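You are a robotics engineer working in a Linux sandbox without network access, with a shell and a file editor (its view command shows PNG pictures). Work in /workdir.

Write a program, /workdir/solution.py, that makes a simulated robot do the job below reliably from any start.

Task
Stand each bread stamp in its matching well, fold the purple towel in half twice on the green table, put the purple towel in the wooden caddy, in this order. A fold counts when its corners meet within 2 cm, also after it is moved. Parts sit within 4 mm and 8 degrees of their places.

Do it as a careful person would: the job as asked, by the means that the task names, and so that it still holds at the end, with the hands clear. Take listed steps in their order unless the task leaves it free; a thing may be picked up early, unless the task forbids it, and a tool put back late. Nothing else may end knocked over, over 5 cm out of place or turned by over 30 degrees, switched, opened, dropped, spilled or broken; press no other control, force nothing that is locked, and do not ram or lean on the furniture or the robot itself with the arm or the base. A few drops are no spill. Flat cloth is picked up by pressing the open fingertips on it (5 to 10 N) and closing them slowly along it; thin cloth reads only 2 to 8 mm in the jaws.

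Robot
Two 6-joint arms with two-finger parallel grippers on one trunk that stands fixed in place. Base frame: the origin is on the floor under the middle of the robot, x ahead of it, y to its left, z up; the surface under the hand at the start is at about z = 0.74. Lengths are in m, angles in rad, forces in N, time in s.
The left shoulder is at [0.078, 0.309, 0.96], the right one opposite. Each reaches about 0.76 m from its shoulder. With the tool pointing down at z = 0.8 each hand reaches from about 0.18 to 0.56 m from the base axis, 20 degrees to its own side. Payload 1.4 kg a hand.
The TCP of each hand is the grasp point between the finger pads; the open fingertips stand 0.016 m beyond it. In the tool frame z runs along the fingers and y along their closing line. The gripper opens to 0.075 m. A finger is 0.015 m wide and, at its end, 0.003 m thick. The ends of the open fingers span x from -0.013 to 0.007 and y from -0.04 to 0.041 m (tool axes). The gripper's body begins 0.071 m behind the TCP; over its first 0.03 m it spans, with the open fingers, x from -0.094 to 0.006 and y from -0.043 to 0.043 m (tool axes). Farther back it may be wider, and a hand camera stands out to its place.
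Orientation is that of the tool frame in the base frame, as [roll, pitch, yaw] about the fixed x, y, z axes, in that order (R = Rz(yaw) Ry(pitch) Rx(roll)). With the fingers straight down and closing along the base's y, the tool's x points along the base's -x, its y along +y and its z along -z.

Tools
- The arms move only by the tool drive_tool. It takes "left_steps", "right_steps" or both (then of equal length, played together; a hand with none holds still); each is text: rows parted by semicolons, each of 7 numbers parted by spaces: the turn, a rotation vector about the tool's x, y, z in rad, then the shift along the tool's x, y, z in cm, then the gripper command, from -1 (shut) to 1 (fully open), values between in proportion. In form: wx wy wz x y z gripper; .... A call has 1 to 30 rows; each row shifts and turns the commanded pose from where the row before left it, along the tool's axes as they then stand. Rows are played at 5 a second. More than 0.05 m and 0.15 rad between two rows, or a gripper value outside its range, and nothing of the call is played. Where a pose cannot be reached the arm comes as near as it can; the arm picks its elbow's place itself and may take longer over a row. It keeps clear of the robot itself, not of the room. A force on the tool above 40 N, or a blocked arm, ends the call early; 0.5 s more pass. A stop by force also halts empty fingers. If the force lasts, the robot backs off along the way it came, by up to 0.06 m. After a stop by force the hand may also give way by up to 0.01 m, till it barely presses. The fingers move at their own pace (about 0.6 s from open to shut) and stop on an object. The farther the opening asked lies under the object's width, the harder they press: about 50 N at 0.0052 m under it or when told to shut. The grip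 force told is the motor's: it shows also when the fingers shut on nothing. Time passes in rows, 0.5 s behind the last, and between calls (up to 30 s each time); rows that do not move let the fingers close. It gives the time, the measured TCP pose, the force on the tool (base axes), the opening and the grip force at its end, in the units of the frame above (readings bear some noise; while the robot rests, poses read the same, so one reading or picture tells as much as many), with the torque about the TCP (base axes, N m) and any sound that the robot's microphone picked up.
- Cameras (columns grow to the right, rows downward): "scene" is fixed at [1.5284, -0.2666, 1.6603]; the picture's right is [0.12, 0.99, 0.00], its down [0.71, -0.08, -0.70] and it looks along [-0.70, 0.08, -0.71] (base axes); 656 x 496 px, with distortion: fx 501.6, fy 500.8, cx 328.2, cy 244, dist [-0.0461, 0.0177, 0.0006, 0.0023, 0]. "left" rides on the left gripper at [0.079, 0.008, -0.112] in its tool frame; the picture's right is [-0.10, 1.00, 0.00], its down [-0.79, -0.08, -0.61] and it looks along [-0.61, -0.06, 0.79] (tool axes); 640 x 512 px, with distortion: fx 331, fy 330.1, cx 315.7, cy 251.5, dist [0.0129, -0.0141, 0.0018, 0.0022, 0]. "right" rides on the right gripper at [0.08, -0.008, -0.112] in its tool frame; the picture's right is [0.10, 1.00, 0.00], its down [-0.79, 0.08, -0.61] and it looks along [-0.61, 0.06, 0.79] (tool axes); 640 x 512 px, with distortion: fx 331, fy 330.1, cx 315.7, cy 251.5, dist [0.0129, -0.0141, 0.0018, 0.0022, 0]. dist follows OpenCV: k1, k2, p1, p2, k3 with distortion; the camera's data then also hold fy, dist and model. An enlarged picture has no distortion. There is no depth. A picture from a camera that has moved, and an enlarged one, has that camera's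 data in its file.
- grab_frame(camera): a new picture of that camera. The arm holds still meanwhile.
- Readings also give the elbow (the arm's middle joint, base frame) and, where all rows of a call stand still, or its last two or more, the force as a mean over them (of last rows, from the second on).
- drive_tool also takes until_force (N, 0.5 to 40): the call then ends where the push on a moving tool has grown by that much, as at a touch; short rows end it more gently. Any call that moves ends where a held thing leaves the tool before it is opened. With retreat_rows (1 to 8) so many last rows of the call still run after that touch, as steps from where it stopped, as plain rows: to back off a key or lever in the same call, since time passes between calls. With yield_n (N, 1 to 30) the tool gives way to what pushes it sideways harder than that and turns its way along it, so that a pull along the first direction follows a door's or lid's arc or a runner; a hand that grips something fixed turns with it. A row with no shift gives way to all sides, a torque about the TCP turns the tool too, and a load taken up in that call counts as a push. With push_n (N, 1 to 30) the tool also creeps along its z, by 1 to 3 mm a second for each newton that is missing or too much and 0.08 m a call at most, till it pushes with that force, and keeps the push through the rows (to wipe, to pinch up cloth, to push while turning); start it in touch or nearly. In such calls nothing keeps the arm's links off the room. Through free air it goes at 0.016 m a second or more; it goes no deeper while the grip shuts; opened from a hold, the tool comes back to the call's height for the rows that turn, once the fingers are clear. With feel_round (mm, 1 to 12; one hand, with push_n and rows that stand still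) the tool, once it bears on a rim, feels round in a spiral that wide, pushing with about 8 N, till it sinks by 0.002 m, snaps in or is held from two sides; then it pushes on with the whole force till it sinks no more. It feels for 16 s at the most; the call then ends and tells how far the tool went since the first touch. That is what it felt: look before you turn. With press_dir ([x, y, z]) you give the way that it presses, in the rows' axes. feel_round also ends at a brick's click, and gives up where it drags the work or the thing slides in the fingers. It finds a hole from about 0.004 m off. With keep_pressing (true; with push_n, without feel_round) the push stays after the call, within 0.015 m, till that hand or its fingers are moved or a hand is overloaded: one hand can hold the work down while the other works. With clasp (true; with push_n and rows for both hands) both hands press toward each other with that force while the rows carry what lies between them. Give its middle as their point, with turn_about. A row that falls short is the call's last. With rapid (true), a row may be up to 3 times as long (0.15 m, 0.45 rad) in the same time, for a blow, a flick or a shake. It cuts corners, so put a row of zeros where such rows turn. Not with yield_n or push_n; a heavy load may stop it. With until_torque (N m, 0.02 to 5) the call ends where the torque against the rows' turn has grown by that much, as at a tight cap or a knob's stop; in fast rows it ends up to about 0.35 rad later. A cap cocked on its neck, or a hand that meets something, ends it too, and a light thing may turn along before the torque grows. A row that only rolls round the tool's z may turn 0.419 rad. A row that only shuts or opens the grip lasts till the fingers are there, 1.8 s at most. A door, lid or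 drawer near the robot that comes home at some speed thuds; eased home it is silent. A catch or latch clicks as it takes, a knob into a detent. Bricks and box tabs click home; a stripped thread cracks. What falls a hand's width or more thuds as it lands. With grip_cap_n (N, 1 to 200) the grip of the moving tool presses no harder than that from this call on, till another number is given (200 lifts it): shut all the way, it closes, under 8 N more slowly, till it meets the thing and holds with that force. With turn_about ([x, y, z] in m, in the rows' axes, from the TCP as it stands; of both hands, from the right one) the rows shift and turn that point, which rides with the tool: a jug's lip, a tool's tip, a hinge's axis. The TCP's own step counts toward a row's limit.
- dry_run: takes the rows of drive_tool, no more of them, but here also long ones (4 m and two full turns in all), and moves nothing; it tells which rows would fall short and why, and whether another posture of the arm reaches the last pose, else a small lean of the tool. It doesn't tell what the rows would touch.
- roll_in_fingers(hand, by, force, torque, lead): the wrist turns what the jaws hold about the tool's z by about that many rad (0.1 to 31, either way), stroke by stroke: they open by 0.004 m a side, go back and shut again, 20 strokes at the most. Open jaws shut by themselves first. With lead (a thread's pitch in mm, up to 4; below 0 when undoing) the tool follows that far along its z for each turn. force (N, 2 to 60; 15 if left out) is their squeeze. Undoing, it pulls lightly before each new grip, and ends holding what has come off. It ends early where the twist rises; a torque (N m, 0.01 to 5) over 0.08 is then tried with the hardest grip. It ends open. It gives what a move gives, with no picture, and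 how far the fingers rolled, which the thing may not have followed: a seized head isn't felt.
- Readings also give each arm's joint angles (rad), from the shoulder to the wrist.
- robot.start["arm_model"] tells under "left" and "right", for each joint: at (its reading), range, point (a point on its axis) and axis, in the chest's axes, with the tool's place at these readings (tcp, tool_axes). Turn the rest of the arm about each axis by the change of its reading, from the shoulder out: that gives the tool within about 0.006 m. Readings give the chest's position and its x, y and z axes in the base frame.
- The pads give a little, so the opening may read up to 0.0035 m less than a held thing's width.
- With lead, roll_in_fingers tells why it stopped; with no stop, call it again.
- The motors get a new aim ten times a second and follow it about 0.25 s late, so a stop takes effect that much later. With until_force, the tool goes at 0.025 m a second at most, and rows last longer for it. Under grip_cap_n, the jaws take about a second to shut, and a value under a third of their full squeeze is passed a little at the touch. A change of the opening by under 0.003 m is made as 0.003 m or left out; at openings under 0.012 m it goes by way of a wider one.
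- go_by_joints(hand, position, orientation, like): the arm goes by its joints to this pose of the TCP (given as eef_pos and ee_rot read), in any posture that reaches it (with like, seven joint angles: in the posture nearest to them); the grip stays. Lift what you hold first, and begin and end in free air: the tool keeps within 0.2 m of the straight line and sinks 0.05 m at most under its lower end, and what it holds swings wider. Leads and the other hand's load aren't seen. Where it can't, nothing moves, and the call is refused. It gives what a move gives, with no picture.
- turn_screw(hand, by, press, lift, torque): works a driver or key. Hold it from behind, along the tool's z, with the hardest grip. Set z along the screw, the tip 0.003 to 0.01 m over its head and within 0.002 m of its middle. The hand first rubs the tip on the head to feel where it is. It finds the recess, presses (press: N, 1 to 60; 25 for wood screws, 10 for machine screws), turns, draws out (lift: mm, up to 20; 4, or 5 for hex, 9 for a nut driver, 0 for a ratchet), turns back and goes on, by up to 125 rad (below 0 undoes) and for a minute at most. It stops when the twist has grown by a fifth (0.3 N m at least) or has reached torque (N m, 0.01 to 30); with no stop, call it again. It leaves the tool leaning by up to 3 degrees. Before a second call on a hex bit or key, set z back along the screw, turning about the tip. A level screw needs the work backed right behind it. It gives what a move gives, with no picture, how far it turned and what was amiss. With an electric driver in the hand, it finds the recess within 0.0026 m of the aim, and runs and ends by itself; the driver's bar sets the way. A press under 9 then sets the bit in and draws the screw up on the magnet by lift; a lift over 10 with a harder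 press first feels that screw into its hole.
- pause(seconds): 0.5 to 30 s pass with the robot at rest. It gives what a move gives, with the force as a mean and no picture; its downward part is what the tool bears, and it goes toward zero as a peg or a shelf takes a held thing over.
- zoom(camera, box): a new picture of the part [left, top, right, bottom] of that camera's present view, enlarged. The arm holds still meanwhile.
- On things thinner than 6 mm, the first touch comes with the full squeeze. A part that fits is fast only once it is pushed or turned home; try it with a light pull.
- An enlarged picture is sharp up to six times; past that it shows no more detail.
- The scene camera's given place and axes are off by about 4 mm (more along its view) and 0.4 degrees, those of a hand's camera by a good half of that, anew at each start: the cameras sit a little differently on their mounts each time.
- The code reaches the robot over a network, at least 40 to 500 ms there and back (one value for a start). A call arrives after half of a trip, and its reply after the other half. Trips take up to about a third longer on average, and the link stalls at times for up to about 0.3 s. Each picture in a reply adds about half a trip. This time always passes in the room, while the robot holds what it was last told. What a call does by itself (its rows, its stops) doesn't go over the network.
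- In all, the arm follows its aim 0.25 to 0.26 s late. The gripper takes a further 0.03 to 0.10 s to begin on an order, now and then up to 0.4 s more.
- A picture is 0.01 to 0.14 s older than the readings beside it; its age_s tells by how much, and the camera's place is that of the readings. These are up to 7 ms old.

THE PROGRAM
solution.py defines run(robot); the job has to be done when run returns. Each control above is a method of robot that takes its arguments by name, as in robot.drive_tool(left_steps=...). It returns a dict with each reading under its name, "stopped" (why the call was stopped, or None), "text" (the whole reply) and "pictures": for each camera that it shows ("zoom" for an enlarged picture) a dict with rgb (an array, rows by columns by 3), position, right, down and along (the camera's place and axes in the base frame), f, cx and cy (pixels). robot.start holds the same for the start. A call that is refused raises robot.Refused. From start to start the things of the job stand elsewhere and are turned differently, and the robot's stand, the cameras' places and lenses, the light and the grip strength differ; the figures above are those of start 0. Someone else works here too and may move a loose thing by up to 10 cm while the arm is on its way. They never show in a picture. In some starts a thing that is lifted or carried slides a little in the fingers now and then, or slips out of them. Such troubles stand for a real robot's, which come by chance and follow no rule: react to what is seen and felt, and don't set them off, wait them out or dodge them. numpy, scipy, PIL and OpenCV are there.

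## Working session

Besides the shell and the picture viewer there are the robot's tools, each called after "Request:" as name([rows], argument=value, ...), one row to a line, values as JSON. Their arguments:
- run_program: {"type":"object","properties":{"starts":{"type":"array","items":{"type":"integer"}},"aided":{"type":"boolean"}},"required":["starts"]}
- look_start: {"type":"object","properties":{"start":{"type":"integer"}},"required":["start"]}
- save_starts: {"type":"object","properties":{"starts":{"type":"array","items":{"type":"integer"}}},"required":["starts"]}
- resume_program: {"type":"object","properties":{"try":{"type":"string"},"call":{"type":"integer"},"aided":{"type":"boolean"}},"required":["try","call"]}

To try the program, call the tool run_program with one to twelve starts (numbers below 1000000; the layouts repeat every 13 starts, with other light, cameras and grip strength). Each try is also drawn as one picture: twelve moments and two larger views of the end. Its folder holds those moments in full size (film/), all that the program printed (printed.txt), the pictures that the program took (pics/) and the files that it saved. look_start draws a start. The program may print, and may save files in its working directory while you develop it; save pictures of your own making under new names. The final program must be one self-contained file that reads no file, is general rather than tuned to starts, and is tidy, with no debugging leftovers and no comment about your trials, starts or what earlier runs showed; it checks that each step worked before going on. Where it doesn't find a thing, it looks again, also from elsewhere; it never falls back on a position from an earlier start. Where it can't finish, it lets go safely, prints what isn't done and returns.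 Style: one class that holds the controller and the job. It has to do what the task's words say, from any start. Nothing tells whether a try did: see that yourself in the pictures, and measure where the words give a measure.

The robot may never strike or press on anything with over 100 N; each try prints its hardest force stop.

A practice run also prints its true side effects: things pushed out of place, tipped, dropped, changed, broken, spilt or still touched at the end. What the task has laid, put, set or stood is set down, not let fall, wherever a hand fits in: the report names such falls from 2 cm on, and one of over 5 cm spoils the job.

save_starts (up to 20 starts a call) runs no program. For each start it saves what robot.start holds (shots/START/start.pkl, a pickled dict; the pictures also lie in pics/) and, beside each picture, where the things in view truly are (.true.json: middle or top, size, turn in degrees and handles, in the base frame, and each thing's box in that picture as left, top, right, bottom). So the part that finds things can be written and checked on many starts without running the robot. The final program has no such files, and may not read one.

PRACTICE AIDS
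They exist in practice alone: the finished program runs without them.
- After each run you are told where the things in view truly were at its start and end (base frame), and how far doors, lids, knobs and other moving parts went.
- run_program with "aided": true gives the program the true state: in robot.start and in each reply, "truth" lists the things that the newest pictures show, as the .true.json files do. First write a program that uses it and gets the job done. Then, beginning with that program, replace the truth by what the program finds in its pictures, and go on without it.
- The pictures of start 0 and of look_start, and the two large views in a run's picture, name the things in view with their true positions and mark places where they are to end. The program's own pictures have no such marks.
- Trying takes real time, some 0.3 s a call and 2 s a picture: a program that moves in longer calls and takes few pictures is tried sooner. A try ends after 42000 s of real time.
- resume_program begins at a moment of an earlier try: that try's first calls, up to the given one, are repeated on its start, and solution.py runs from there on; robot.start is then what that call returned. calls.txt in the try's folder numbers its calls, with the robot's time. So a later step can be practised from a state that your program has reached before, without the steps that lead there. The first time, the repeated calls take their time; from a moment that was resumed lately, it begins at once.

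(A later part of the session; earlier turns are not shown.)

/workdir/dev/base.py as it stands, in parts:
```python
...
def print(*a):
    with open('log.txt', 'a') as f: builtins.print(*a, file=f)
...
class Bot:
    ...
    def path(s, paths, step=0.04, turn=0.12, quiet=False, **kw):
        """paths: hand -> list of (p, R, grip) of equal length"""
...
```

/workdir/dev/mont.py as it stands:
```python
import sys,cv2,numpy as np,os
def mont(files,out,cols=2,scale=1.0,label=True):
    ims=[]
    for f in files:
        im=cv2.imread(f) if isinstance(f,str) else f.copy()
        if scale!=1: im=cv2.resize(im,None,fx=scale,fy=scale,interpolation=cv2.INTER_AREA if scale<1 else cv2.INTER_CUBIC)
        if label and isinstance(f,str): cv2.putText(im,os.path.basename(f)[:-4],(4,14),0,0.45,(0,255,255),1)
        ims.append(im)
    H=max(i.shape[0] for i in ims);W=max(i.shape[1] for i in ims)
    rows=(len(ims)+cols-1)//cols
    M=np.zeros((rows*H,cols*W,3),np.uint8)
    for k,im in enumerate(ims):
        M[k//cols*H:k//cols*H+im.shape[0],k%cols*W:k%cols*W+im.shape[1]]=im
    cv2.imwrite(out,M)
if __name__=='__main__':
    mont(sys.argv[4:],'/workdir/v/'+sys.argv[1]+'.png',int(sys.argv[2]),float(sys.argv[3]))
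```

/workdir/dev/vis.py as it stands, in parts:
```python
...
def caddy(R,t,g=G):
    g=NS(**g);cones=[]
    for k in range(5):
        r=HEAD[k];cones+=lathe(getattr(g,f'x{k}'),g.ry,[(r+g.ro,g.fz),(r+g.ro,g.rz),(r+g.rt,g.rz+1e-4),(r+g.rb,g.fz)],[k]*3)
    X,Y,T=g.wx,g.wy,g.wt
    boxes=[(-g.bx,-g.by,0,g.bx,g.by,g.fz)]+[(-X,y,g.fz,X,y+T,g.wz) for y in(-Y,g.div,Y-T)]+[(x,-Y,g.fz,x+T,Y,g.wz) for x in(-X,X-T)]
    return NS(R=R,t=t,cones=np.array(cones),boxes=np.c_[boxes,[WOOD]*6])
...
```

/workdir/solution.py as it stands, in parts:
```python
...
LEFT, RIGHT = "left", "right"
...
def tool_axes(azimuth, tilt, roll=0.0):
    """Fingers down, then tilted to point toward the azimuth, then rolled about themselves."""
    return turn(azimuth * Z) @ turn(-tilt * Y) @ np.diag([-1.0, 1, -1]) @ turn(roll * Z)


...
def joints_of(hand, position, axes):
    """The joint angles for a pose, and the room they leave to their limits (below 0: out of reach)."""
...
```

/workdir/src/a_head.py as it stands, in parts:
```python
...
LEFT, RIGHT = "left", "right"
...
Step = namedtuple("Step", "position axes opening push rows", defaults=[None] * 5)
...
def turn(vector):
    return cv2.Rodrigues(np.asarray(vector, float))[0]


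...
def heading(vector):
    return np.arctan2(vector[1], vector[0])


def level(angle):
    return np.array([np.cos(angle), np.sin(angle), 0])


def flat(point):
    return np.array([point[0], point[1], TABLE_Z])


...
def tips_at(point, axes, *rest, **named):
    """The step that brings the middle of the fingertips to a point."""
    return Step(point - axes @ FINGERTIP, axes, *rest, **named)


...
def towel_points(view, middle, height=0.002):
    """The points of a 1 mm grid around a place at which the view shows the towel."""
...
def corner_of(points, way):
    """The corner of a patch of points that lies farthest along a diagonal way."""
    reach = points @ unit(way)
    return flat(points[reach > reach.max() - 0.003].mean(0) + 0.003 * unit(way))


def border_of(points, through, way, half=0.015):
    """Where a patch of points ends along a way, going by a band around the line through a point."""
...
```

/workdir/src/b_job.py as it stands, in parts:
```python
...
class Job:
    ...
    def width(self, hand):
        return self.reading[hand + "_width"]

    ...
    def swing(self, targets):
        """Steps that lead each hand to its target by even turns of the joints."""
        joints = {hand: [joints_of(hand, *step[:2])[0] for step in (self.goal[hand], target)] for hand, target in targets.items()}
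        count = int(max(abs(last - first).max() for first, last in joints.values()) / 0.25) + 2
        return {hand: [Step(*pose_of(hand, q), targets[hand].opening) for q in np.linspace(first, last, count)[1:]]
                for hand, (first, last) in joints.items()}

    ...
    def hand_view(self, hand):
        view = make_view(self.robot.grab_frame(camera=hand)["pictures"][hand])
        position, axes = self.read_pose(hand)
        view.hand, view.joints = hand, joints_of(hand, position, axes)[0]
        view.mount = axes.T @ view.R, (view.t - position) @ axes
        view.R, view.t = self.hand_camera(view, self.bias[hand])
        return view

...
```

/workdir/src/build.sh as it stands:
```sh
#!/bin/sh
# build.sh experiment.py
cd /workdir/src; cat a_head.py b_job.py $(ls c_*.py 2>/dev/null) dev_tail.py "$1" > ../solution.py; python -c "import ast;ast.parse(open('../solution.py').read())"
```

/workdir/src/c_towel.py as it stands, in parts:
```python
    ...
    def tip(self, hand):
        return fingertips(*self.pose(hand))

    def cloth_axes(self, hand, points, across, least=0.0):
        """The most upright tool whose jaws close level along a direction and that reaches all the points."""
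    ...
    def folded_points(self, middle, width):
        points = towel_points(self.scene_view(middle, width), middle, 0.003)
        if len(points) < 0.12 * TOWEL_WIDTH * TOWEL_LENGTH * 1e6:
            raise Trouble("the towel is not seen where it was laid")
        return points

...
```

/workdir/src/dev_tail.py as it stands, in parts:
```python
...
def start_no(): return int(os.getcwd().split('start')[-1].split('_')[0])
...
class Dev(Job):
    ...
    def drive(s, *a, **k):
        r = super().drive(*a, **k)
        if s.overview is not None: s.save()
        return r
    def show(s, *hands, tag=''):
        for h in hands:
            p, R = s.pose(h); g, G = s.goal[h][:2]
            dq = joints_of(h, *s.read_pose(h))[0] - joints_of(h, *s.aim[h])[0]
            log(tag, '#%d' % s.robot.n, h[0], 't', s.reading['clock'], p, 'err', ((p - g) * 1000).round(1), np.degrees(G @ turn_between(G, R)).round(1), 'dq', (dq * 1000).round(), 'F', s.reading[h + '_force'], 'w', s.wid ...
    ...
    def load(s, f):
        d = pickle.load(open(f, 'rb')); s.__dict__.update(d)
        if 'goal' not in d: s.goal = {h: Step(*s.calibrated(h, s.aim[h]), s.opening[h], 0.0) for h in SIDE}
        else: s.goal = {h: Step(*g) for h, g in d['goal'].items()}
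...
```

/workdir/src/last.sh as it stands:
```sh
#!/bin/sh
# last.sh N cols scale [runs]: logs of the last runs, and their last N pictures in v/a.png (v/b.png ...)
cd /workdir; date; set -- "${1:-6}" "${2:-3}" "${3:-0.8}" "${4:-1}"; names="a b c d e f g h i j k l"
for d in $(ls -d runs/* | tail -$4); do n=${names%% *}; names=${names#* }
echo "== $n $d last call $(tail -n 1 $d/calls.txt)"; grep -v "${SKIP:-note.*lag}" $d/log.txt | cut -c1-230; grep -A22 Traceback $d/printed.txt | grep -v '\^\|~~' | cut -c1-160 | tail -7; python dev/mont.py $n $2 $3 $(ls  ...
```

```bash
cd /workdir/src; cat c_towel.py; cat dev_tail.py; cat e41.py
```

```text
    # ---- handling cloth

    def tip(self, hand):
        return fingertips(*self.pose(hand))

    def cloth_axes(self, hand, points, across, least=0.0):
        """The most upright tool whose jaws close level along a direction and that reaches all the points."""
        choices = []
        for sign, tilt in product((1, -1), np.arange(-0.6, 0.61, 0.05)):
            axes = tool_axes(heading(sign * across) - np.pi / 2, tilt)
            room = min(self.room(hand, *tips_at(point, axes)[:2]) for point in points)
            choices.append((abs(tilt - least) + 20 * max(0, 0.08 - room) + 0.05 * abs(joints_of(hand, points[0], axes)[0][5]), room, axes))
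        _, room, axes = min(choices, key=lambda choice: choice[0])
        return axes if room > 0.02 else None

    def leaning(self, hand, point, axes, way, *rest, **named):
        """The step to a point with the fingers leaned toward a way as little as the arm's reach allows."""
        for lean in np.arange(0, 1.2, 0.02):
            step = tips_at(point, turn(lean * np.cross(way, Z)) @ axes, *rest, **named)
            if self.room(hand, *step[:2]) > 0.06:
                return step
        raise Trouble(f"the {hand} hand can't reach {point.round(2)}")

    def reaching(self, hand, point, axes, *rest, **named):
        return self.leaning(hand, point, axes, unit(flat(point) - flat(shoulder(hand))), *rest, **named)

    def pinch(self, spots, axes, gap, inward=np.zeros(3)):
        """Presses the open fingertips on the cloth and closes them along it; returns where they hold it.

        At an edge, the finger that lies inward stays still, so that the layers don't slide on each other.
        """
        ways = {hand: level(heading(axes[hand][:, 1])) * np.sign(axes[hand][:, 1] @ inward) for hand in spots}
        aims, misses = dict(spots), dict.fromkeys(spots, 0)

        def pressed(hand, opening, **more):
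            return tips_at(aims[hand] - 0.002 * Z + ways[hand] * (gap - opening) / 2, axes[hand], opening, **more)

        for _ in range(3):
            aims = {hand: aims[hand] - misses[hand] for hand in spots}
            self.drive({hand: [tips_at(aims[hand] + 0.014 * Z, axes[hand], gap, 0.0), tips_at(aims[hand] + 0.006 * Z, axes[hand]),
                               pressed(hand, gap, push=4, rows=2)] for hand in spots})
            misses = {hand: flat(self.tip(hand)) - spots[hand] for hand in spots}
            if max(abs(misses[hand] @ axes[hand][:, 1]) for hand in spots) < 0.002 + 0.002 * inward.any():
                break
        landed = {hand: spots[hand] + misses[hand] for hand in spots}
        for opening in np.linspace(gap, 0.012, 4 if inward.any() else 2)[1:]:
            aims = {hand: aims[hand] + 0.003 * ways[hand] for hand in spots}
            self.drive({hand: [Step(push=7), pressed(hand, opening, rows=3 if inward.any() else 6)] for hand in spots})
            for hand in spots:
                lag = (gap - self.width(hand)) / 2 - (self.tip(hand) - landed[hand]) @ ways[hand]
                aims[hand] = aims[hand] + np.clip(lag, -0.006, 0.006) * ways[hand]
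                self.note(lag=lag, z=self.tip(hand)[2], miss=misses[hand])
        self.drive({hand: [pressed(hand, 0.0), Step(rows=2)] for hand in spots})
        for _ in range(3):
            weak = [hand for hand in spots if self.reading[hand + "_grip_force"] < 20]
            if weak:
                self.drive({hand: [Step(opening=self.width(hand) + 0.004), Step(opening=0.0), Step(rows=2)] for hand in weak})
        return {hand: landed[hand] + ways[hand] * gap / 2 for hand in spots}

    def find_towel(self):
        """The flat towel's middle and the direction of its short sides, from its far edge."""
        middle = self.table_corner + [0.2, 0.28, 0]
        view = self.scene_view(middle, 0.75)
        points = towel_points(view, middle)
        if len(points) < 0.5 * TOWEL_WIDTH * TOWEL_LENGTH * 1e6:
            raise Trouble("the towel is not seen lying open")
        far_left, far_right = corner_of(points, X + Y), corner_of(points, X - Y)
        along = unit(far_left - far_right)
        across = np.cross(along, Z)
        whole = np.linalg.norm(far_left - far_right) > TOWEL_LENGTH - 0.015
        far = (far_left + far_right) / 2 if whole else far_left - TOWEL_LENGTH / 2 * along
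        return Record(view=view, middle=far - TOWEL_WIDTH / 2 * across, across=across, along=along, whole=whole, points=points)

    def folded_points(self, middle, width):
        points = towel_points(self.scene_view(middle, width), middle, 0.003)
        if len(points) < 0.12 * TOWEL_WIDTH * TOWEL_LENGTH * 1e6:
            raise Trouble("the towel is not seen where it was laid")
        return points

    def drag_towel(self, towel, shift):
        """Slides the towel, with the right hand's open fingers pressed on the side that leads."""
        spots = [towel.middle + (TOWEL_LENGTH / 2 - 0.05) * np.sign(shift @ towel.along) * towel.along + part * towel.across
                 for part in np.arange(-0.11, 0.111, 0.01)]
        for spot in sorted(spots, key=lambda spot: -unit(spot - towel.middle) @ shift):
            axes = self.cloth_axes(RIGHT, [spot + 0.03 * Z, spot + shift + 0.03 * Z], towel.along)
            if min(spot[0], spot[0] + shift[0]) > self.table_corner[0] + 0.035 and axes is not None:
                break
        else:
            raise Trouble("the towel can't be slid within reach")
        self.drive(self.swing({RIGHT: tips_at(spot + 0.04 * Z, axes, 0.05)}))
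        self.drive({RIGHT: [tips_at(spot + 0.005 * Z, axes), tips_at(spot - 0.002 * Z, axes, push=5, rows=2),
                            tips_at(spot + shift - 0.002 * Z, axes), Step(rows=1), Step(push=0), tips_at(spot + shift + 0.04 * Z, axes)]}, pace=0.03)
        self.park(RIGHT)

    def towel_within_reach(self):
        """Slides the towel till both hands reach its long middle line; returns it with their spots and axes."""
        for _ in range(4):
            towel = self.find_towel()
            spots = {hand: towel.middle + SIDE[hand] * HALF_SPAN * towel.along for hand in SIDE}
            axes = {hand: self.cloth_axes(hand, [spots[hand] + 0.03 * Z], towel.across) for hand in SIDE}
            if towel.whole and all(one is not None and one[2, 2] < -0.86 for one in axes.values()):
                return towel, spots, axes
            goal = flat([self.table_corner[0] + 0.075 + HALF_SPAN * abs(towel.along[0]),
                         self.caddy.t[1] - 0.165 - TOWEL_LENGTH / 2 * towel.along[1] - TOWEL_WIDTH / 2 * abs(towel.across[1])])
            self.drag_towel(towel, np.maximum(goal - towel.middle, [-0.07, -1, 0]))
        raise Trouble("the towel does not come within reach")

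    def fold_lengthwise(self):
        """Lifts the towel by its long middle line, so that the halves hang together, and draws it back onto the table."""
        towel, spots, axes = self.towel_within_reach()
        self.drive(self.swing({hand: tips_at(spots[hand] + 0.03 * Z, axes[hand], 0.04) for hand in SIDE}))
        spots = {hand: spots[hand] + cloth_shift(self.hand_view(hand), towel.view, spots[hand])[0] for hand in SIDE}
        self.pinch(spots, axes, 0.04)
        edge = flat([self.table_corner[0], self.caddy.t[1] - 0.41])

        def held(hand, ahead, height, *rest, **named):
            straight = turn(-heading(towel.across) * Z) @ axes[hand]
            return tips_at(edge + [ahead, SIDE[hand] * HALF_SPAN, height], straight, *rest, **named)

        self.drive({hand: [tips_at(spots[hand] + 0.02 * Z, axes[hand], push=0, rows=2), held(hand, towel.middle[0] - edge[0] - 0.06, 0.13),
                           held(hand, -0.03, 0.17), held(hand, -0.03, 0.05)] for hand in SIDE}, pace=0.03)
        self.drive({hand: [held(hand, 0.08, 0.035), held(hand, 0.145, 0.015), held(hand, 0.157, 0.012, 0.024, rows=2),
                           held(hand, 0.175, 0.012, rows=2), held(hand, 0.165, 0.065)] for hand in SIDE}, pace=0.02)
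        self.park(*SIDE)

    def fold_across(self):
        """Takes the strip by its left end, draws it up toward the caddy and lays that end on the other one."""
        middle = flat([self.table_corner[0] + 0.1, self.caddy.t[1] - 0.41])
        points = self.folded_points(middle, 0.6)
        seen_corner = corner_of(points, Y - X)
        spot = seen_corner + [0.072, -0.014, 0]
        axes = self.cloth_axes(RIGHT, [spot, spot + 0.08 * Z], Y)
        self.drive(self.swing({RIGHT: tips_at(spot + [-0.04, 0, 0.08], axes, 0.048)}))
        points = towel_points(self.hand_view(RIGHT), spot, 0.003)
        corner = corner_of(points, Y - X)
        bite = self.pinch({RIGHT: border_of(points, corner + 0.072 * X, Y) - 0.014 * Y}, {RIGHT: axes}, 0.048, -Y)[RIGHT]
        top = np.array([bite[0], self.caddy.t[1] - 0.11, TABLE_Z + 0.185])
        self.drive({RIGHT: [tips_at(bite + 0.02 * Z, axes, push=0, rows=2), self.leaning(RIGHT, top, axes, Y)]}, pace=0.025)
        tail = corner_of(self.folded_points(flat(top) - 0.2 * Y, 0.45), -X - Y) + corner - seen_corner
        end = tail + (corner - bite) * [-1, 1, 0] - [0.008, 0.006, 0]
        self.note(seen_corner=seen_corner, corner=corner, bite=bite, tail=tail, end=end)

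        def laid(back, height, lean, *rest, **named):
            return self.leaning(RIGHT, end + [0, back, height], turn(lean * X) @ tool_axes(0, 0.1), X, *rest, **named)

        self.drive({RIGHT: [laid(0.13, 0.125, 0.4), laid(0.05, 0.055, 0.7), laid(0, 0.012, 0.95), Step(rows=1)]}, pace=0.022)
        self.drive({RIGHT: [laid(0.005, 0.02, 0.95, 0.025, rows=2), Step(rows=1), laid(-0.05, 0.03, 0.95, rows=3), laid(-0.09, 0.1, 0.6)]})
        self.park(RIGHT)

    def stow_towel(self):
        """Hangs the folded towel from both hands by its closed long edge, turns it and drapes it into the caddy."""
        points = self.folded_points(flat([self.table_corner[0] + 0.1, self.caddy.t[1] - 0.3]), 0.45)
        middle, gap = flat(points.mean(0)), 0.068
        ends = {hand: border_of(points, middle + 0.04 * X, SIDE[hand] * Y) for hand in SIDE}
        edges = {hand: border_of(points, ends[hand] - SIDE[hand] * 0.043 * Y, X) for hand in SIDE}
        breadth = edges[RIGHT][0] - border_of(points, edges[RIGHT], -X)[0]
        azimuths = {LEFT: heading(edges[LEFT] - shoulder(LEFT)) + 1.9, RIGHT: np.pi / 2}
        axes = {hand: turn(0.045 * level(azimuths[hand])) @ tool_axes(azimuths[hand], 0.45 * (hand == RIGHT)) for hand in SIDE}
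        self.drive(self.swing({hand: self.reaching(hand, edges[hand] + [-0.03, -0.02 * (hand == LEFT), 0.06], axes[hand], FULL_OPENING) for hand in SIDE}))
        spots = {}
        for hand in SIDE:
            self.note(scene=edges[hand], end=ends[hand], az=azimuths[hand])
            points = towel_points(self.hand_view(hand), edges[hand], 0.005)
            edges[hand] = border_of(points, edges[hand], X)
            spots[hand] = edges[hand] + 0.007 * X + gap / 2 * level(azimuths[hand] + np.pi / 2)
            axes[hand] = self.leaning(hand, spots[hand] + [0.006, 0, 0.015], axes[hand], -level(azimuths[hand])).axes
            self.note(hand=edges[hand], end=border_of(points, edges[hand] - 0.04 * X, SIDE[hand] * Y), axes=axes[hand][:, 2])
        grips = self.pinch(spots, axes, gap, -X)
        here = flat([np.mean([grips[hand][0] for hand in SIDE]), np.mean([ends[hand][1] for hand in SIDE])])
        hang = breadth - (edges[RIGHT][0] - here[0])
        self.note(grips=list(grips.values()), here=here, hang=hang)
        quarter = heading(self.caddy.R[:, 0]) - np.pi / 2

        def held(hand, place, height, part, *rest, **named):
            spin = turn(part * quarter * Z)
            lean = turn(0.75 * (hand == RIGHT) * min(1, 1.5 * part) * Y)
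            upright = spin @ lean @ tool_axes(azimuths[hand], 0.45 * (hand == RIGHT))
            return self.reaching(hand, place + spin @ (grips[hand] - here) + height * Z, upright, *rest, **named)

        def inside(x, y):
            return placed(self.caddy, np.array([x, y, 0]))

        self.drive({hand: [tips_at(grips[hand] + 0.02 * Z, axes[hand], push=0, rows=2), held(hand, here + [-0.02, 0.01, 0], 0.08, 0.04),
                           held(hand, here + [-0.04, 0.02, 0], hang + 0.06, 0.15)] for hand in SIDE}, pace=0.03)
        self.peek(here + [-0.04, 0, 0.07], "up")
        self.drive({hand: [held(hand, inside(-0.09, -0.16), hang + 0.08, 0.5), held(hand, inside(-0.04, -0.04), hang + 0.07, 0.85),
                           held(hand, inside(-0.012, 0.046), hang + 0.06, 1)] for hand in SIDE}, pace=0.03)
        self.peek(inside(0, 0.04) + 0.07 * Z, "over")
        last = 0.044 - 0.95 * hang
        drape = (0.032, hang + 0.033), (-0.002, hang + 0.005), (last + 0.022, 0.072), (last, 0.035)
        self.drive({hand: [held(hand, inside(-0.012, y), height, 1) for y, height in drape] for hand in SIDE}, pace=0.018)
        self.peek(inside(0, -0.03), "laid")
        self.drive({hand: [held(hand, inside(-0.012, last - 0.015), 0.045, 1, 0.04, rows=2), held(hand, inside(-0.012, last - 0.05), 0.06, 1),
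                           held(hand, inside(-0.04, last - 0.05) + 0.04 * SIDE[hand] * Y, 0.15, 0.8)] for hand in SIDE}, pace=0.03)
        self.park(RIGHT)
        self.park(LEFT)

import builtins, os, pickle, time
np.set_printoptions(precision=4, suppress=True, linewidth=170)
def log(*a):
    with open('log.txt', 'a') as f: builtins.print(*a, file=f)
def things(r): return {t['name'] + ('_top' if 'top' in t else ''): t for t in r.get('truth', [])}
def start_no(): return int(os.getcwd().split('start')[-1].split('_')[0])
class Spy:
    def __init__(s, robot): s.r = robot; s.start = robot.start; s.Refused = robot.Refused; s.truth = things(robot.start); s.n = 0; s.pics = []
    def __getattr__(s, name):
        def call(**kw):
            r = getattr(s.r, name)(**kw); s.n += 1; s.truth.update(things(r)); s.last = r
            x = [l for l in r['text'].split('\n') if not l.startswith(('left_', 'right_', 'chest', 'clock', 'left joints', 'right joints'))]
            if x and name == 'drive_tool': log('  TEXT', s.n, ' '.join(x)[:300])
            return r
        return call
class Dev(Job):
    def __init__(s, robot):
        super().__init__(Spy(robot))
    def drive(s, *a, **k):
        r = super().drive(*a, **k)
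        if s.overview is not None: s.save()
        return r
    def show(s, *hands, tag=''):
        for h in hands:
            p, R = s.pose(h); g, G = s.goal[h][:2]
            dq = joints_of(h, *s.read_pose(h))[0] - joints_of(h, *s.aim[h])[0]
            log(tag, '#%d' % s.robot.n, h[0], 't', s.reading['clock'], p, 'err', ((p - g) * 1000).round(1), np.degrees(G @ turn_between(G, R)).round(1), 'dq', (dq * 1000).round(), 'F', s.reading[h + '_force'], 'w', s.width(h), s.reading[h + '_grip_force'])
    def towel(s, tag=''):
        t = s.robot.truth['purple towel']
        C = np.array(t['own_corners']); D = np.linalg.norm(C[:, None] - C[None], axis=2)
        log('TOWEL', tag, '#%d' % s.robot.n, C.round(3).tolist(), 'd01,02,03,12,13,23', (D[np.triu_indices(4, 1)] * 1000).round(), 'top', t['top_z'], 'open', t['lies_open'])
        return C
    def save(s, name='state.pkl'):
        pickle.dump({k: v for k, v in s.__dict__.items() if k not in ('robot', 'reading', 'fit_log') and not k.startswith('overview')} | dict(goal={h: tuple(g) for h, g in s.goal.items()}, overview=Record(K=s.overview.K, R=s.overview.R, t=s.overview.t, image=np.zeros((*s.overview.image.shape[:2], 0)))), open('%03d_' % s.robot.n + name, 'wb'))
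    def load(s, f):
        d = pickle.load(open(f, 'rb')); s.__dict__.update(d)
        if 'goal' not in d: s.goal = {h: Step(*s.calibrated(h, s.aim[h]), s.opening[h], 0.0) for h in SIDE}
        else: s.goal = {h: Step(*g) for h, g in d['goal'].items()}
    def z(s, p, w=0.6, tag=''):
        s.scene_view(np.array(p, float), w); return s.towel(tag)

def _leaned(s, h, p, base, room=0.1):
    way = np.cross(unit(flat(p) - flat(shoulder(h))), Z)
    for t in np.arange(0, 1.3, 0.02):
        R = turn(t * way) @ base
        if s.room(h, p - R @ FINGERTIP, R) > room: break
    return R
Dev.leaned = _leaned
def _corners(s, p, w, tag): return [flat(c) for c in s.z(p, w, tag) + s.off]
Dev.corners = _corners
EOF_MARK = 0
def _strip(j, mid):
    view = j.scene_view(np.array(mid), 0.6); P = towel_points(view, mid, 0.003)
    K = [corner_of(P, s * X + u * Y) for s, u in ((1, 1), (-1, 1), (-1, -1), (1, -1))]
    j.towel('strip'); log('K', np.array(K)[:, :2].round(3).tolist())
    return view, P, K
Dev.strip = _strip
def tilted(j, h, p, az, least, room=0.1):
    way = np.cross(unit(flat(p) - flat(shoulder(h))), Z)
    for t in np.arange(least, 1.3, 0.02):
        R = turn(t * way) @ tool_axes(az, 0)
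        if j.room(h, p - R @ FINGERTIP, R) > room: break
    return tips_at(p, R, push=0)
def dry(j, plans):
    aim, goal = dict(j.aim), dict(j.goal)
    k = {h + '_steps': ';'.join(j.row_to(h, s._replace(opening=0.0)) for s in plans[h]) for h in plans}
    j.aim, j.goal = aim, goal
    return j.robot.dry_run(**k)
def shovel(j, h, edge, inward, base, s=0.035, lead=0.015, rise=0.005, most=0.45, push=6, n=6):
    """outer tip slides on the table from lead outside the edge to s inside it; inner tip stays rise above the table"""
    def st(g, z=-0.002, **k):
        a = min(most, np.arcsin(min(1, rise / max(g, 1e-3)))); R = turn(a * np.cross(inward, Z)) @ base
        way = R[:, 1] * np.sign(R[:, 1] @ inward); inner = edge + s * inward
        return tips_at(inner + (z + g * np.sin(a)) * Z - g / 2 * way, R, g, **k)
    g0 = s + lead
    j.drive({h: [st(g0, 0.02), st(g0, 0.006), st(g0, push=push, rows=3)] + [st(g) for g in np.linspace(g0, 0.008, n + 1)[1:]] + [Step(opening=0.0), Step(rows=2)]})
    if j.reading[h + '_grip_force'] < 15: log('weak'); j.drive({h: [Step(opening=0.008), Step(opening=0.0), Step(rows=2)]})
    return st(0.008)
def roll_up(j, edge, inward, base, s=0.038, lead=0.01, rise=0.003, most=0.2, push=10, n=6, keep=1.0, hover=True):
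    """keep=1: outer finger stays, keep=0: inner finger stays"""
    g0 = s + lead
    def st(h, g, z=-0.002, **k):
        a = min(most, np.arcsin(min(1, rise / max(g, 1e-3)))); R = turn(a * np.cross(inward[h], Z)) @ base[h]
        way = R[:, 1] * np.sign(R[:, 1] @ inward[h]); outer = edge[h] + (-lead + (1 - keep) * (g0 - g)) * inward[h]
        return tips_at(outer + z * Z + g / 2 * way, R, g, **k)
    if hover: j.drive(j.swing({h: st(h, g0, 0.04) for h in edge}))
    j.drive({h: [st(h, g0, 0.02), st(h, g0, 0.007), st(h, g0, push=push, rows=3)] + [st(h, g) for g in np.linspace(g0, 0.01, n + 1)[1:]] + [Step(opening=0.0), Step(rows=2)] for h in edge})
    weak = [h for h in edge if j.reading[h + '_grip_force'] < 15]
    if weak: log('weak', weak); j.drive({h: [Step(opening=0.008), Step(opening=0.0), Step(rows=2)] for h in weak})
    return {h: st(h, 0.01) for h in edge}
Dev.note = lambda s, **k: log('  note', '#%d' % s.robot.n, ' '.join(f'{a} {np.round(b, 4)}' for a, b in k.items()))
def _peek(s, p, tag, w=0.4):
    s.z(p, w, tag); log('    widths', s.width(LEFT), s.width(RIGHT))
Dev.peek = _peek
def _folded_points(s, middle, width):
    P = Job.folded_points(s, middle, width); s.towel('seen'); s.save(); return P
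Dev.folded_points = _folded_points
def _find_towel(s):
    T = Job.find_towel(s); C = s.towel('flat'); log('   found', T.middle, C.mean(0), heading(T.across), T.whole); return T
Dev.find_towel = _find_towel
def run(robot):
    j = Dev(robot); t0 = time.time(); j.calibrate(); log('corner', j.table_corner, j.caddy.t - j.robot.truth['wooden caddy']['centre'], heading(j.caddy.R[:, 0]))
    j.fold_lengthwise(); log('real', time.time() - t0)
    j.fold_across(); log('real', time.time() - t0)
    j.stow_towel(); j.peek(j.caddy.t, 'in'); log('real', time.time() - t0)
```

```bash
cd /workdir; cat runs/053_start0/log.txt | cut -c1-260; echo; cat runs/053_start9/log.txt | cut -c1-260; cat runs/053_start0/calls.txt | cut -c1-150 | sed -n 18,60p
```

```text
corner [ 0.26   -0.6309  0.74  ] [-0.012  -0.0019 -0.015 ] -0.009159860946975672
TOWEL flat #19 [[0.664, -0.215, 0.741], [0.353, -0.155, 0.742], [0.262, -0.606, 0.741], [0.573, -0.655, 0.715]] d01,02,03,12,13,23 [317. 561. 450. 460. 547. 316.] top 0.744 open 1.0
   found [ 0.4626 -0.4187  0.74  ] [ 0.463  -0.4078  0.7348] -0.15330743019754256 False
TOWEL flat #23 [[0.598, -0.121, 0.741], [0.287, -0.06, 0.742], [0.255, -0.51, 0.671], [0.504, -0.573, 0.741]] d01,02,03,12,13,23 [317. 523. 462. 457. 557. 266.] top 0.746 open 0.97
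   found [ 0.3884 -0.3178  0.74  ] [ 0.411  -0.316   0.7238] -0.19249526204466777 True
  TEXT 29 stops so far: 1, the hardest at 40 N stopped in row 5 (left hand): the force on the tool passed its limit at 40 N (the readings are from after the stop); the commanded pose is now the measured one
  TEXT 30 stops so far: 1, the hardest at 40 N
  note #30 lag 0.0148 z 0.7435 miss [ 0.0045 -0.0048  0.    ]
  note #30 lag 0.0137 z 0.7397 miss [0.0001 0.0009 0.    ]
  TEXT 31 stops so far: 1, the hardest at 40 N
  TEXT 32 stops so far: 1, the hardest at 40 N
  TEXT 33 stops so far: 1, the hardest at 40 N
  TEXT 34 stops so far: 1, the hardest at 40 N
  TEXT 35 stops so far: 1, the hardest at 40 N
real 242.27276992797852
TOWEL seen #36 [[0.268, -0.088, 0.741], [0.26, -0.096, 0.743], [0.28, -0.553, 0.743], [0.278, -0.547, 0.741]] d01,02,03,12,13,23 [ 11. 465. 459. 457. 451.   7.] top 0.756 open 0.53
  TEXT 37 stops so far: 1, the hardest at 40 N
  TEXT 39 stops so far: 1, the hardest at 40 N
  TEXT 40 stops so far: 1, the hardest at 40 N
  note #40 lag 0.0005 z 0.7399 miss [-0.0012  0.0004  0.    ]
  TEXT 41 stops so far: 1, the hardest at 40 N
  note #41 lag 0.0009 z 0.7399 miss [-0.0012  0.0004  0.    ]
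  TEXT 42 stops so far: 1, the hardest at 40 N
  note #42 lag -0.0012 z 0.7398 miss [-0.0012  0.0004  0.    ]
  TEXT 43 stops so far: 1, the hardest at 40 N
  TEXT 44 stops so far: 1, the hardest at 40 N
  TEXT 45 stops so far: 1, the hardest at 40 N
TOWEL seen #46 [[0.326, 0.062, 0.747], [0.27, 0.012, 0.929], [0.261, -0.343, 0.743], [0.268, -0.359, 0.741]] d01,02,03,12,13,23 [197. 410. 425. 401. 416.  18.] top 0.945 open 0.4
  note #46 seen_corner [ 0.2498 -0.0986  0.74  ] corner [ 0.241  -0.0868  0.74  ] bite [ 0.3117 -0.1362  0.74  ] tail [ 0.2391 -0.3549  0.74  ] end [ 0.3019 -0.3115  0.74  ]
  TEXT 47 stops so far: 1, the hardest at 40 N
  TEXT 48 stops so far: 1, the hardest at 40 N
  TEXT 49 stops so far: 1, the hardest at 40 N
real 394.9028503894806
TOWEL seen #50 [[0.245, -0.225, 0.635], [0.262, -0.334, 0.768], [0.262, -0.346, 0.743], [0.269, -0.361, 0.741]] d01,02,03,12,13,23 [173. 163. 174.  28.  39.  17.] top 0.783 open 0.3
  TEXT 51 stops so far: 1, the hardest at 40 N
  note #51 scene [ 0.4    -0.1789  0.74  ] end [ 0.357  -0.1359  0.74  ] az 0.9465

corner [ 0.3191 -0.5302  0.74  ] [-0.0009  0.0058 -0.015 ] 0.006904427226468212
TOWEL flat #19 [[0.709, -0.145, 0.741], [0.397, -0.094, 0.742], [0.321, -0.546, 0.73], [0.633, -0.539, 0.675]] d01,02,03,12,13,23 [316. 558. 407. 459. 508. 317.] top 0.744 open 0.96
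   found [ 0.5188 -0.3403  0.74  ] [ 0.515 -0.331  0.722] -0.16038309727041156 False
TOWEL flat #23 [[0.644, -0.037, 0.741], [0.332, 0.019, 0.742], [0.307, -0.433, 0.674], [0.559, -0.491, 0.741]] d01,02,03,12,13,23 [317. 524. 462. 458. 558. 267.] top 0.745 open 0.97
   found [ 0.4491 -0.2303  0.74  ] [ 0.4605 -0.2355  0.7245] -0.1757562329981192 True
  note #29 lag 0.0148 z 0.7472 miss [0.0008 0.0007 0.    ]
  note #29 lag 0.015 z 0.7373 miss [ 0.     -0.0002  0.    ]
real 238.64550471305847
TOWEL seen #35 [[0.331, 0.012, 0.741], [0.323, 0.006, 0.743], [0.324, -0.452, 0.743], [0.323, -0.445, 0.741]] d01,02,03,12,13,23 [ 10. 464. 457. 458. 451.   7.] top 0.756 open 0.52
  note #39 lag 0.001 z 0.7406 miss [-0.0003  0.0027  0.    ]
  note #40 lag -0.0009 z 0.7403 miss [-0.0003  0.0027  0.    ]
  note #41 lag -0.001 z 0.7402 miss [-0.0003  0.0027  0.    ]
TOWEL seen #45 [[0.369, 0.176, 0.762], [0.334, 0.099, 0.93], [0.32, -0.25, 0.743], [0.33, -0.265, 0.741]] d01,02,03,12,13,23 [188. 429. 443. 396. 410.  18.] top 0.94 open 0.41
  note #45 seen_corner [0.3213 0.0106 0.74  ] corner [0.3248 0.0077 0.74  ] bite [ 0.3965 -0.0308  0.74  ] tail [ 0.3253 -0.2723  0.74  ] end [ 0.389  -0.2399  0.74  ]
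real 371.7019102573395
TOWEL seen #49 [[0.336, -0.064, 0.749], [0.318, -0.272, 0.75], [0.32, -0.251, 0.743], [0.329, -0.266, 0.741]] d01,02,03,12,13,23 [209. 188. 202.  22.  15.  18.] top 0.784 open 0.3
  note #50 scene [ 0.4731 -0.0792  0.74  ] end [ 0.4218 -0.0362  0.74  ] az 1.1574
18 35.4 s grab_frame
19 35.9 s zoom
20 39.1 s drive_tool
21 42.5 s drive_tool
22 45.7 s drive_tool
23 46.0 s zoom
24 51.6 s drive_tool
25 51.8 s grab_frame
26 52.3 s grab_frame
27 54.0 s drive_tool
28 55.9 s drive_tool
29 57.6 s drive_tool
30 60.2 s drive_tool
31 66.4 s drive_tool
32 68.2 s drive_tool
33 72.2 s drive_tool
34 76.4 s drive_tool
35 81.2 s drive_tool
36 81.5 s zoom
37 84.6 s drive_tool
38 84.8 s grab_frame
39 86.8 s drive_tool
40 88.9 s drive_tool
41 90.9 s drive_tool
42 92.9 s drive_tool
43 94.8 s drive_tool
44 96.8 s drive_tool
45 100.0 s drive_tool
46 100.3 s zoom
47 105.3 s drive_tool
48 107.9 s drive_tool
49 110.5 s drive_tool
50 110.9 s zoom
51 116.7 s drive_tool
52 117.0 s grab_frame
```

```bash
cd /workdir/src; cat > e42.py <<'EOF'
def hem(j, spots, axes, gap, inward, rise, push, ff, most=0.2, n=4):
    ways = {hand: level(heading(axes[hand][:, 1])) * np.sign(axes[hand][:, 1] @ inward) for hand in spots}
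    aims, misses = dict(spots), dict.fromkeys(spots, 0)
    def at(hand, height, opening, **more):
        lean = turn(min(most, rise / max(opening, 0.02)) * np.cross(ways[hand], Z))
        return tips_at(aims[hand] + height * Z + ways[hand] * (gap - opening) / 2, lean @ axes[hand], opening, **more)
    for _ in range(3):
        aims = {hand: aims[hand] - misses[hand] for hand in spots}
        j.drive({hand: [at(hand, 0.016, gap, push=0), at(hand, 0.007, gap), at(hand, -0.001, gap, push=push, rows=2)] for hand in spots})
        misses = {hand: flat(j.tip(hand)) - spots[hand] for hand in spots}
        j.show(*spots, tag='land')
        if max(abs(misses[hand] @ axes[hand][:, 1]) for hand in spots) < 0.004: break
    landed = {hand: spots[hand] + misses[hand] for hand in spots}
    aims = {hand: aims[hand] + ff * ways[hand] for hand in spots}
    for opening in np.linspace(gap, 0.012, n)[1:]:
        j.drive({hand: [at(hand, -0.001, opening, rows=3)] for hand in spots})
        for hand in spots:
            lag = (gap - j.width(hand)) / 2 - (j.tip(hand) - landed[hand]) @ ways[hand]
            aims[hand] = aims[hand] + np.clip(lag, -0.01, 0.01) * ways[hand]
            j.note(Lag=lag, z=j.tip(hand)[2], w=j.width(hand), F=j.reading[hand + '_force'])
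        j.hand_view(RIGHT)
    j.drive({hand: [at(hand, -0.001, 0.0), Step(rows=2)] for hand in spots})
    for _ in range(3):
        weak = [hand for hand in spots if j.reading[hand + "_grip_force"] < 20]
        if weak: j.drive({hand: [Step(opening=j.width(hand) + 0.004), Step(opening=0.0), Step(rows=2)] for hand in weak})
    j.note(planned=[landed[h] + ways[h] * gap / 2 for h in spots], got=[j.tip(h) for h in spots], w=[j.width(h) for h in spots])
    return {hand: flat(j.tip(hand)) for hand in spots}
def run(robot):
    j = Dev(robot); j.load({9: '/workdir/runs/053_start9/035_state.pkl', 0: '/workdir/runs/053_start0/036_state.pkl'}[start_no()]); j.overview.image = np.zeros((496, 656, 0))
    middle = flat([j.table_corner[0] + 0.1, j.caddy.t[1] - 0.41])
    points = j.folded_points(middle, 0.6)
    seen_corner = corner_of(points, Y - X)
    spot = seen_corner + [0.072, -0.014, 0]
    axes = j.cloth_axes(RIGHT, [spot, spot + 0.08 * Z], Y)
    j.drive(j.swing({RIGHT: tips_at(spot + [-0.04, 0, 0.08], axes, 0.048)}))
    points = towel_points(j.hand_view(RIGHT), spot, 0.003)
    corner = corner_of(points, Y - X)
    edge = border_of(points, corner + 0.072 * X, Y); j.note(edge=edge, corner=corner, axes=axes[:, 2])
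    bite = hem(j, {RIGHT: edge - 0.014 * Y}, {RIGHT: axes}, 0.048, -Y, 0.004, 4, 0.008)[RIGHT]
    j.drive({RIGHT: [tips_at(bite + 0.02 * Z, j.goal[RIGHT].axes, push=0, rows=2), tips_at(bite + 0.04 * Z, axes)]}, pace=0.025)
    j.hand_view(RIGHT); j.peek(bite, 'lifted', 0.3)
EOF
ls ../runs/053_start9/*state.pkl ../runs/053_start0/*state.pkl | tail -40 | tr '\n' ' '; ./build.sh e42.py
```

```text
../runs/053_start0/047_state.pkl ../runs/053_start0/048_state.pkl ../runs/053_start0/049_state.pkl ../runs/053_start0/050_state.pkl ../runs/053_start0/051_state.pkl ../runs/053_start9/004_state.pkl ../runs/053_start9/006_state.pkl ../runs/053_start9/008_state.pkl ../runs/053_start9/010_state.pkl ../runs/053_start9/011_state.pkl ../runs/053_start9/013_state.pkl ../runs/053_start9/015_state.pkl ../runs/053_start9/017_state.pkl ../runs/053_start9/020_state.pkl ../runs/053_start9/021_state.pkl ../runs/053_start9/022_state.pkl ../runs/053_start9/024_state.pkl ../runs/053_start9/027_state.pkl ../runs/053_start9/028_state.pkl ../runs/053_start9/029_state.pkl ../runs/053_start9/030_state.pkl ../runs/053_start9/031_state.pkl ../runs/053_start9/032_state.pkl ../runs/053_start9/033_state.pkl ../runs/053_start9/034_state.pkl ../runs/053_start9/035_state.pkl ../runs/053_start9/036_state.pkl ../runs/053_start9/038_state.pkl ../runs/053_start9/039_state.pkl ../runs/053_start9/040_state.pkl ../runs/053_start9/041_state.pkl ../runs/053_start9/042_state.pkl ../runs/053_start9/043_state.pkl ../runs/053_start9/044_state.pkl ../runs/053_start9/045_state.pkl ../runs/053_start9/046_state.pkl ../runs/053_start9/047_state.pkl ../runs/053_start9/048_state.pkl ../runs/053_start9/049_state.pkl ../runs/053_start9/050_state.pkl 
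```

Request:
resume_program(try="053_start9", call=35, aided=true)

```text
start 9: the program ran to its end; ended at 92 s after 15 calls; force stops 0; side effects: bc towel is still touched; picture: runs/054_start9/film.png
truly, at the start (base frame, m): wooden caddy middle [0.52, 0.19, 0.755], turned 90.0 degrees; smallest bread stamp middle [0.471, 0.505, 0.754], turned -179.0 degrees; small bread stamp middle [0.665, 0.386, 0.796], turned -93.0 degrees; medium bread stamp middle [0.406, 0.4, 0.796], turned 90.0 degrees; large bread stamp middle [0.482, 0.37, 0.796], turned 176.0 degrees; largest bread stamp middle [0.574, 0.397, 0.796], turned -87.0 degrees; purple towel middle [0.511, -0.349, 0.738], its own corners [[0.709, -0.145, 0.741], [0.397, -0.094, 0.742], [0.321, -0.546, 0.73], [0.633, -0.539, 0.675]], 96% lying open; green table top [0.72, 0.07, 0.74], turned 90.0 degrees; wooden caddy top [0.52, 0.154, 0.748], turned 90.0 degrees; stamp board middle [0.54, 0.4, 0.745], turned 90.0 degrees
truly, at the end (base frame, m): wooden caddy middle [0.52, 0.19, 0.755], turned 90.0 degrees; smallest bread stamp middle [0.471, 0.505, 0.754], turned -179.0 degrees; small bread stamp middle [0.665, 0.386, 0.796], turned -93.0 degrees; medium bread stamp middle [0.406, 0.4, 0.796], turned 90.0 degrees; large bread stamp middle [0.482, 0.37, 0.796], turned 176.0 degrees; largest bread stamp middle [0.574, 0.397, 0.796], turned -87.0 degrees; purple towel middle [0.399, -0.224, 0.748], its own corners [[0.366, -0.01, 0.77], [0.349, -0.015, 0.801], [0.324, -0.447, 0.743], [0.323, -0.441, 0.741]], 47% lying open; green table top [0.72, 0.07, 0.74], turned 90.0 degrees; wooden caddy top [0.52, 0.154, 0.748], turned 90.0 degrees; press beam middle [0.368, -0.01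, 0.386], turned 90.0 degrees; stamp board middle [0.54, 0.4, 0.745], turned 90.0 degrees; frame parts board middle [0.48, -0.01, 0.38], turned 90.0 degrees
```

```bash
/workdir/src/last.sh 6 3 0.8
```

```text
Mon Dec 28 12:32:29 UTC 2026
== a runs/054_start9 last call 50 92.1 s zoom
TOWEL seen #1 [[0.331, 0.012, 0.741], [0.323, 0.006, 0.743], [0.324, -0.452, 0.743], [0.323, -0.445, 0.741]] d01,02,03,12,13,23 [ 10. 464. 457. 458. 451.   7.] top 0.756 open 0.52
  note #3 edge [0.396  0.0046 0.74  ] corner [0.324  0.0086 0.74  ] axes [ 0.  0. -1.]
land #4 r t 81.6 [ 0.3912 -0.0055  0.7565] err [-1.8  2.6  1.6] [ 0.3  0.2 -0.1] dq [  4. -24. -11.  21. -12.   4.] F [-6.0, -4.8, 5.3] w 0.048 0.0
  note #5 Lag 0.0049 z 0.7405 w 0.0363 F [1.4 3.7 4. ]
  note #7 Lag -0.002 z 0.741 w 0.0238 F [-1.3 -0.2  4. ]
  TEXT 9 stopped in row 3 (right hand): the held thing left the tool; the commanded pose is now the measured one
  note #9 Lag -0.0019 z 0.7426 w 0.0121 F [ 0.2  0.1 -1. ]
  note #12 planned [[ 0.3942 -0.0307  0.74  ]] got [[ 0.3962 -0.0406  0.7418]] w [0.0031]
TOWEL lifted #15 [[0.367, -0.009, 0.77], [0.35, -0.015, 0.801], [0.324, -0.447, 0.743], [0.323, -0.441, 0.741]] d01,02,03,12,13,23 [ 36. 441. 435. 437. 431.   6.] top 0.801 open 0.47
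    widths 0.0749 0.0031
```

View /workdir/v/a.png

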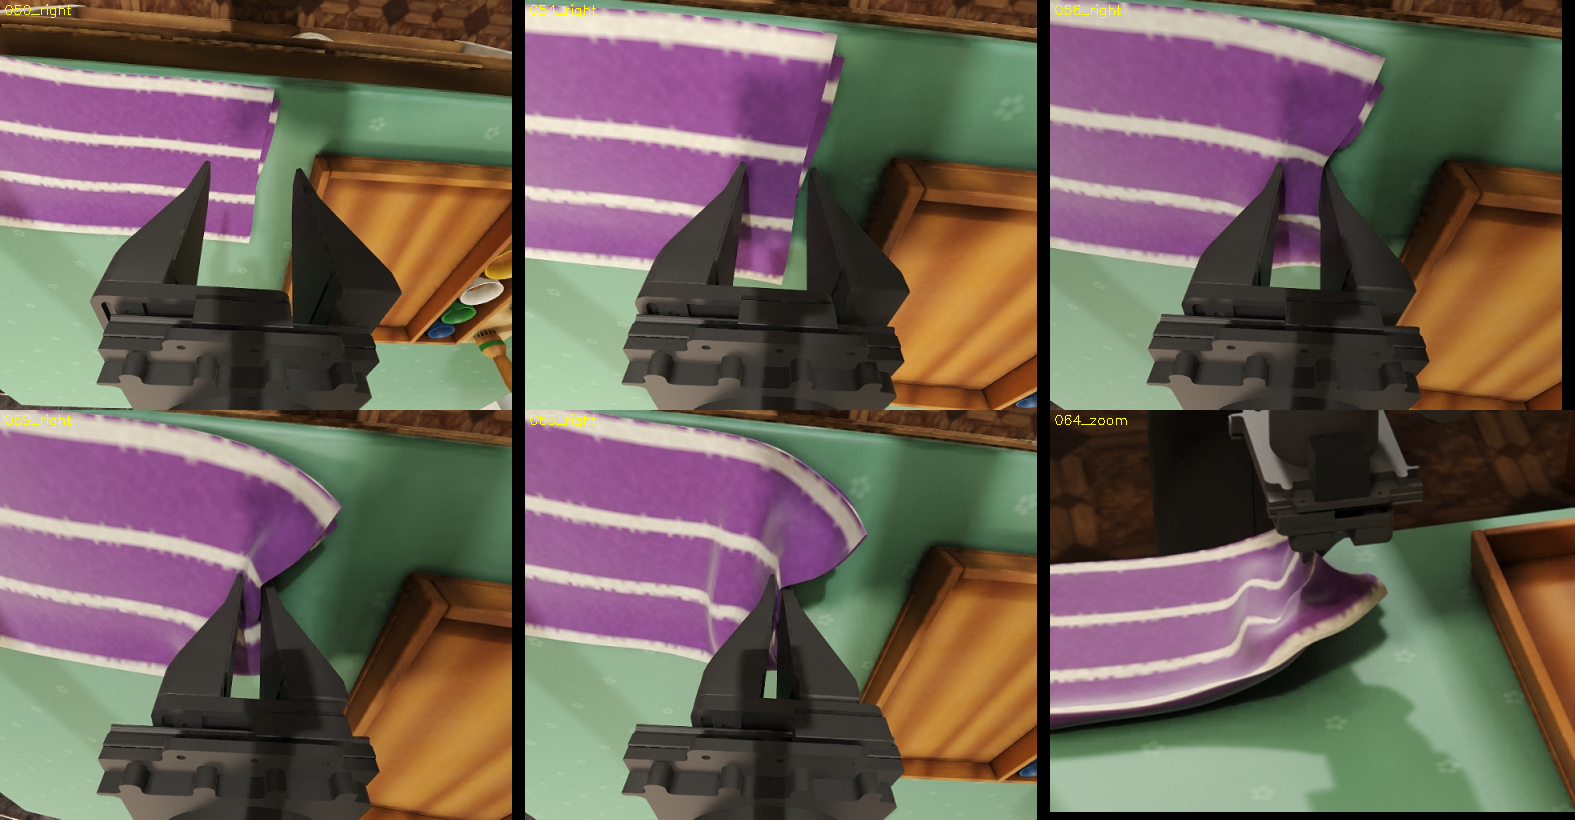

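```bash
cd /workdir; cat > dev/r9.py <<'EOF'
import sys; sys.path.insert(0,'/workdir')
from solution import *
def best(edge, rise=0.006, gap=0.068, need=0.1):
    out=[]
    for az, tilt in product(np.radians(np.arange(90,40,-5)), np.arange(0,-0.91,-0.1)):
        way=level(az+np.pi/2); r=[]
        for g,h in ((gap,0.016),(gap,0),(0.03,0),(0.012,0)):
            R=turn(min(0.2,rise/max(g,0.02))*np.cross(way,Z))@tool_axes(az,tilt)
            p=edge+0.008*X+way*(gap-g/2)+h*Z
            r.append(joints_of(LEFT,*tips_at(p,R)[:2])[1])
        out.append((min(r)<need, (np.pi/2-az)+0.4*abs(tilt) if min(r)>=need else -min(r), round(np.degrees(az)), round(tilt,1), round(min(r),2)))
    return min(out)
for name,(cx,cy) in dict(L0=(0.476,0.097),L1=(0.47,0.19),L3=(0.52,0.24),L6=(0.47,0.14),L9=(0.52,0.19)).items():
    for dx in (-0.035,-0.015,0.0):
        print(name,dx,[best(flat([cx+dx,cy+dy]))[2:] for dy in (-0.2,-0.22,-0.24,-0.27)])
EOF
python dev/r9.py
```

```text
L0 -0.035 [(70, np.float64(-0.2), np.float64(0.13)), (70, np.float64(-0.3), np.float64(0.11)), (70, np.float64(-0.5), np.float64(0.11)), (65, np.float64(-0.9), np.float64(0.08))]
L0 -0.015 [(75, np.float64(-0.6), np.float64(0.1)), (70, np.float64(-0.5), np.float64(0.11)), (70, np.float64(-0.7), np.float64(0.15)), (70, np.float64(-0.8), np.float64(0.07))]
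L0 0.0 [(75, np.float64(-0.4), np.float64(0.11)), (70, np.float64(-0.8), np.float64(0.15)), (70, np.float64(-0.9), np.float64(0.1)), (70, np.float64(-0.9), np.float64(-0.02))]
L1 -0.035 [(75, np.float64(0.0), np.float64(0.13)), (75, np.float64(-0.1), np.float64(0.12)), (75, np.float64(-0.2), np.float64(0.11)), (70, np.float64(0.0), np.float64(0.11))]
L1 -0.015 [(80, np.float64(-0.2), np.float64(0.11)), (75, np.float64(0.0), np.float64(0.12)), (75, np.float64(-0.1), np.float64(0.11)), (75, np.float64(-0.3), np.float64(0.11))]
L1 0.0 [(80, np.float64(-0.1), np.float64(0.1)), (75, np.float64(0.0), np.float64(0.13)), (75, np.float64(-0.1), np.float64(0.13)), (75, np.float64(-0.2), np.float64(0.11))]
L3 -0.035 [(85, np.float64(-0.1), np.float64(0.12)), (85, np.float64(-0.2), np.float64(0.11)), (80, np.float64(0.0), np.float64(0.11)), (80, np.float64(-0.2), np.float64(0.11))]
L3 -0.015 [(85, np.float64(0.0), np.float64(0.11)), (85, np.float64(-0.2), np.float64(0.13)), (85, np.float64(-0.3), np.float64(0.11)), (80, np.float64(-0.2), np.float64(0.13))]
L3 0.0 [(85, np.float64(0.0), np.float64(0.12)), (85, np.float64(-0.1), np.float64(0.11)), (85, np.float64(-0.2), np.float64(0.1)), (80, np.float64(-0.4), np.float64(0.17))]
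L6 -0.035 [(70, np.float64(0.0), np.float64(0.14)), (70, np.float64(0.0), np.float64(0.11)), (70, np.float64(-0.1), np.float64(0.1)), (70, np.float64(-0.3), np.float64(0.1))]
L6 -0.015 [(75, np.float64(-0.2), np.float64(0.12)), (75, np.float64(-0.3), np.float64(0.11)), (70, np.float64(-0.3), np.float64(0.13)), (70, np.float64(-0.5), np.float64(0.12))]
L6 0.0 [(75, np.float64(-0.1), np.float64(0.12)), (75, np.float64(-0.2), np.float64(0.11)), (75, np.float64(-0.4), np.float64(0.11)), (70, np.float64(-0.7), np.float64(0.13))]
L9 -0.035 [(80, np.float64(-0.1), np.float64(0.12)), (80, np.float64(-0.2), np.float64(0.11)), (80, np.float64(-0.4), np.float64(0.11)), (75, np.float64(-0.4), np.float64(0.16))]
L9 -0.015 [(80, np.float64(-0.1), np.float64(0.14)), (80, np.float64(-0.2), np.float64(0.13)), (80, np.float64(-0.3), np.float64(0.12)), (75, np.float64(-0.6), np.float64(0.12))]
L9 0.0 [(85, np.float64(-0.3), np.float64(0.1)), (80, np.float64(-0.4), np.float64(0.17)), (80, np.float64(-0.5), np.float64(0.16)), (80, np.float64(-0.6), np.float64(0.1))]
```

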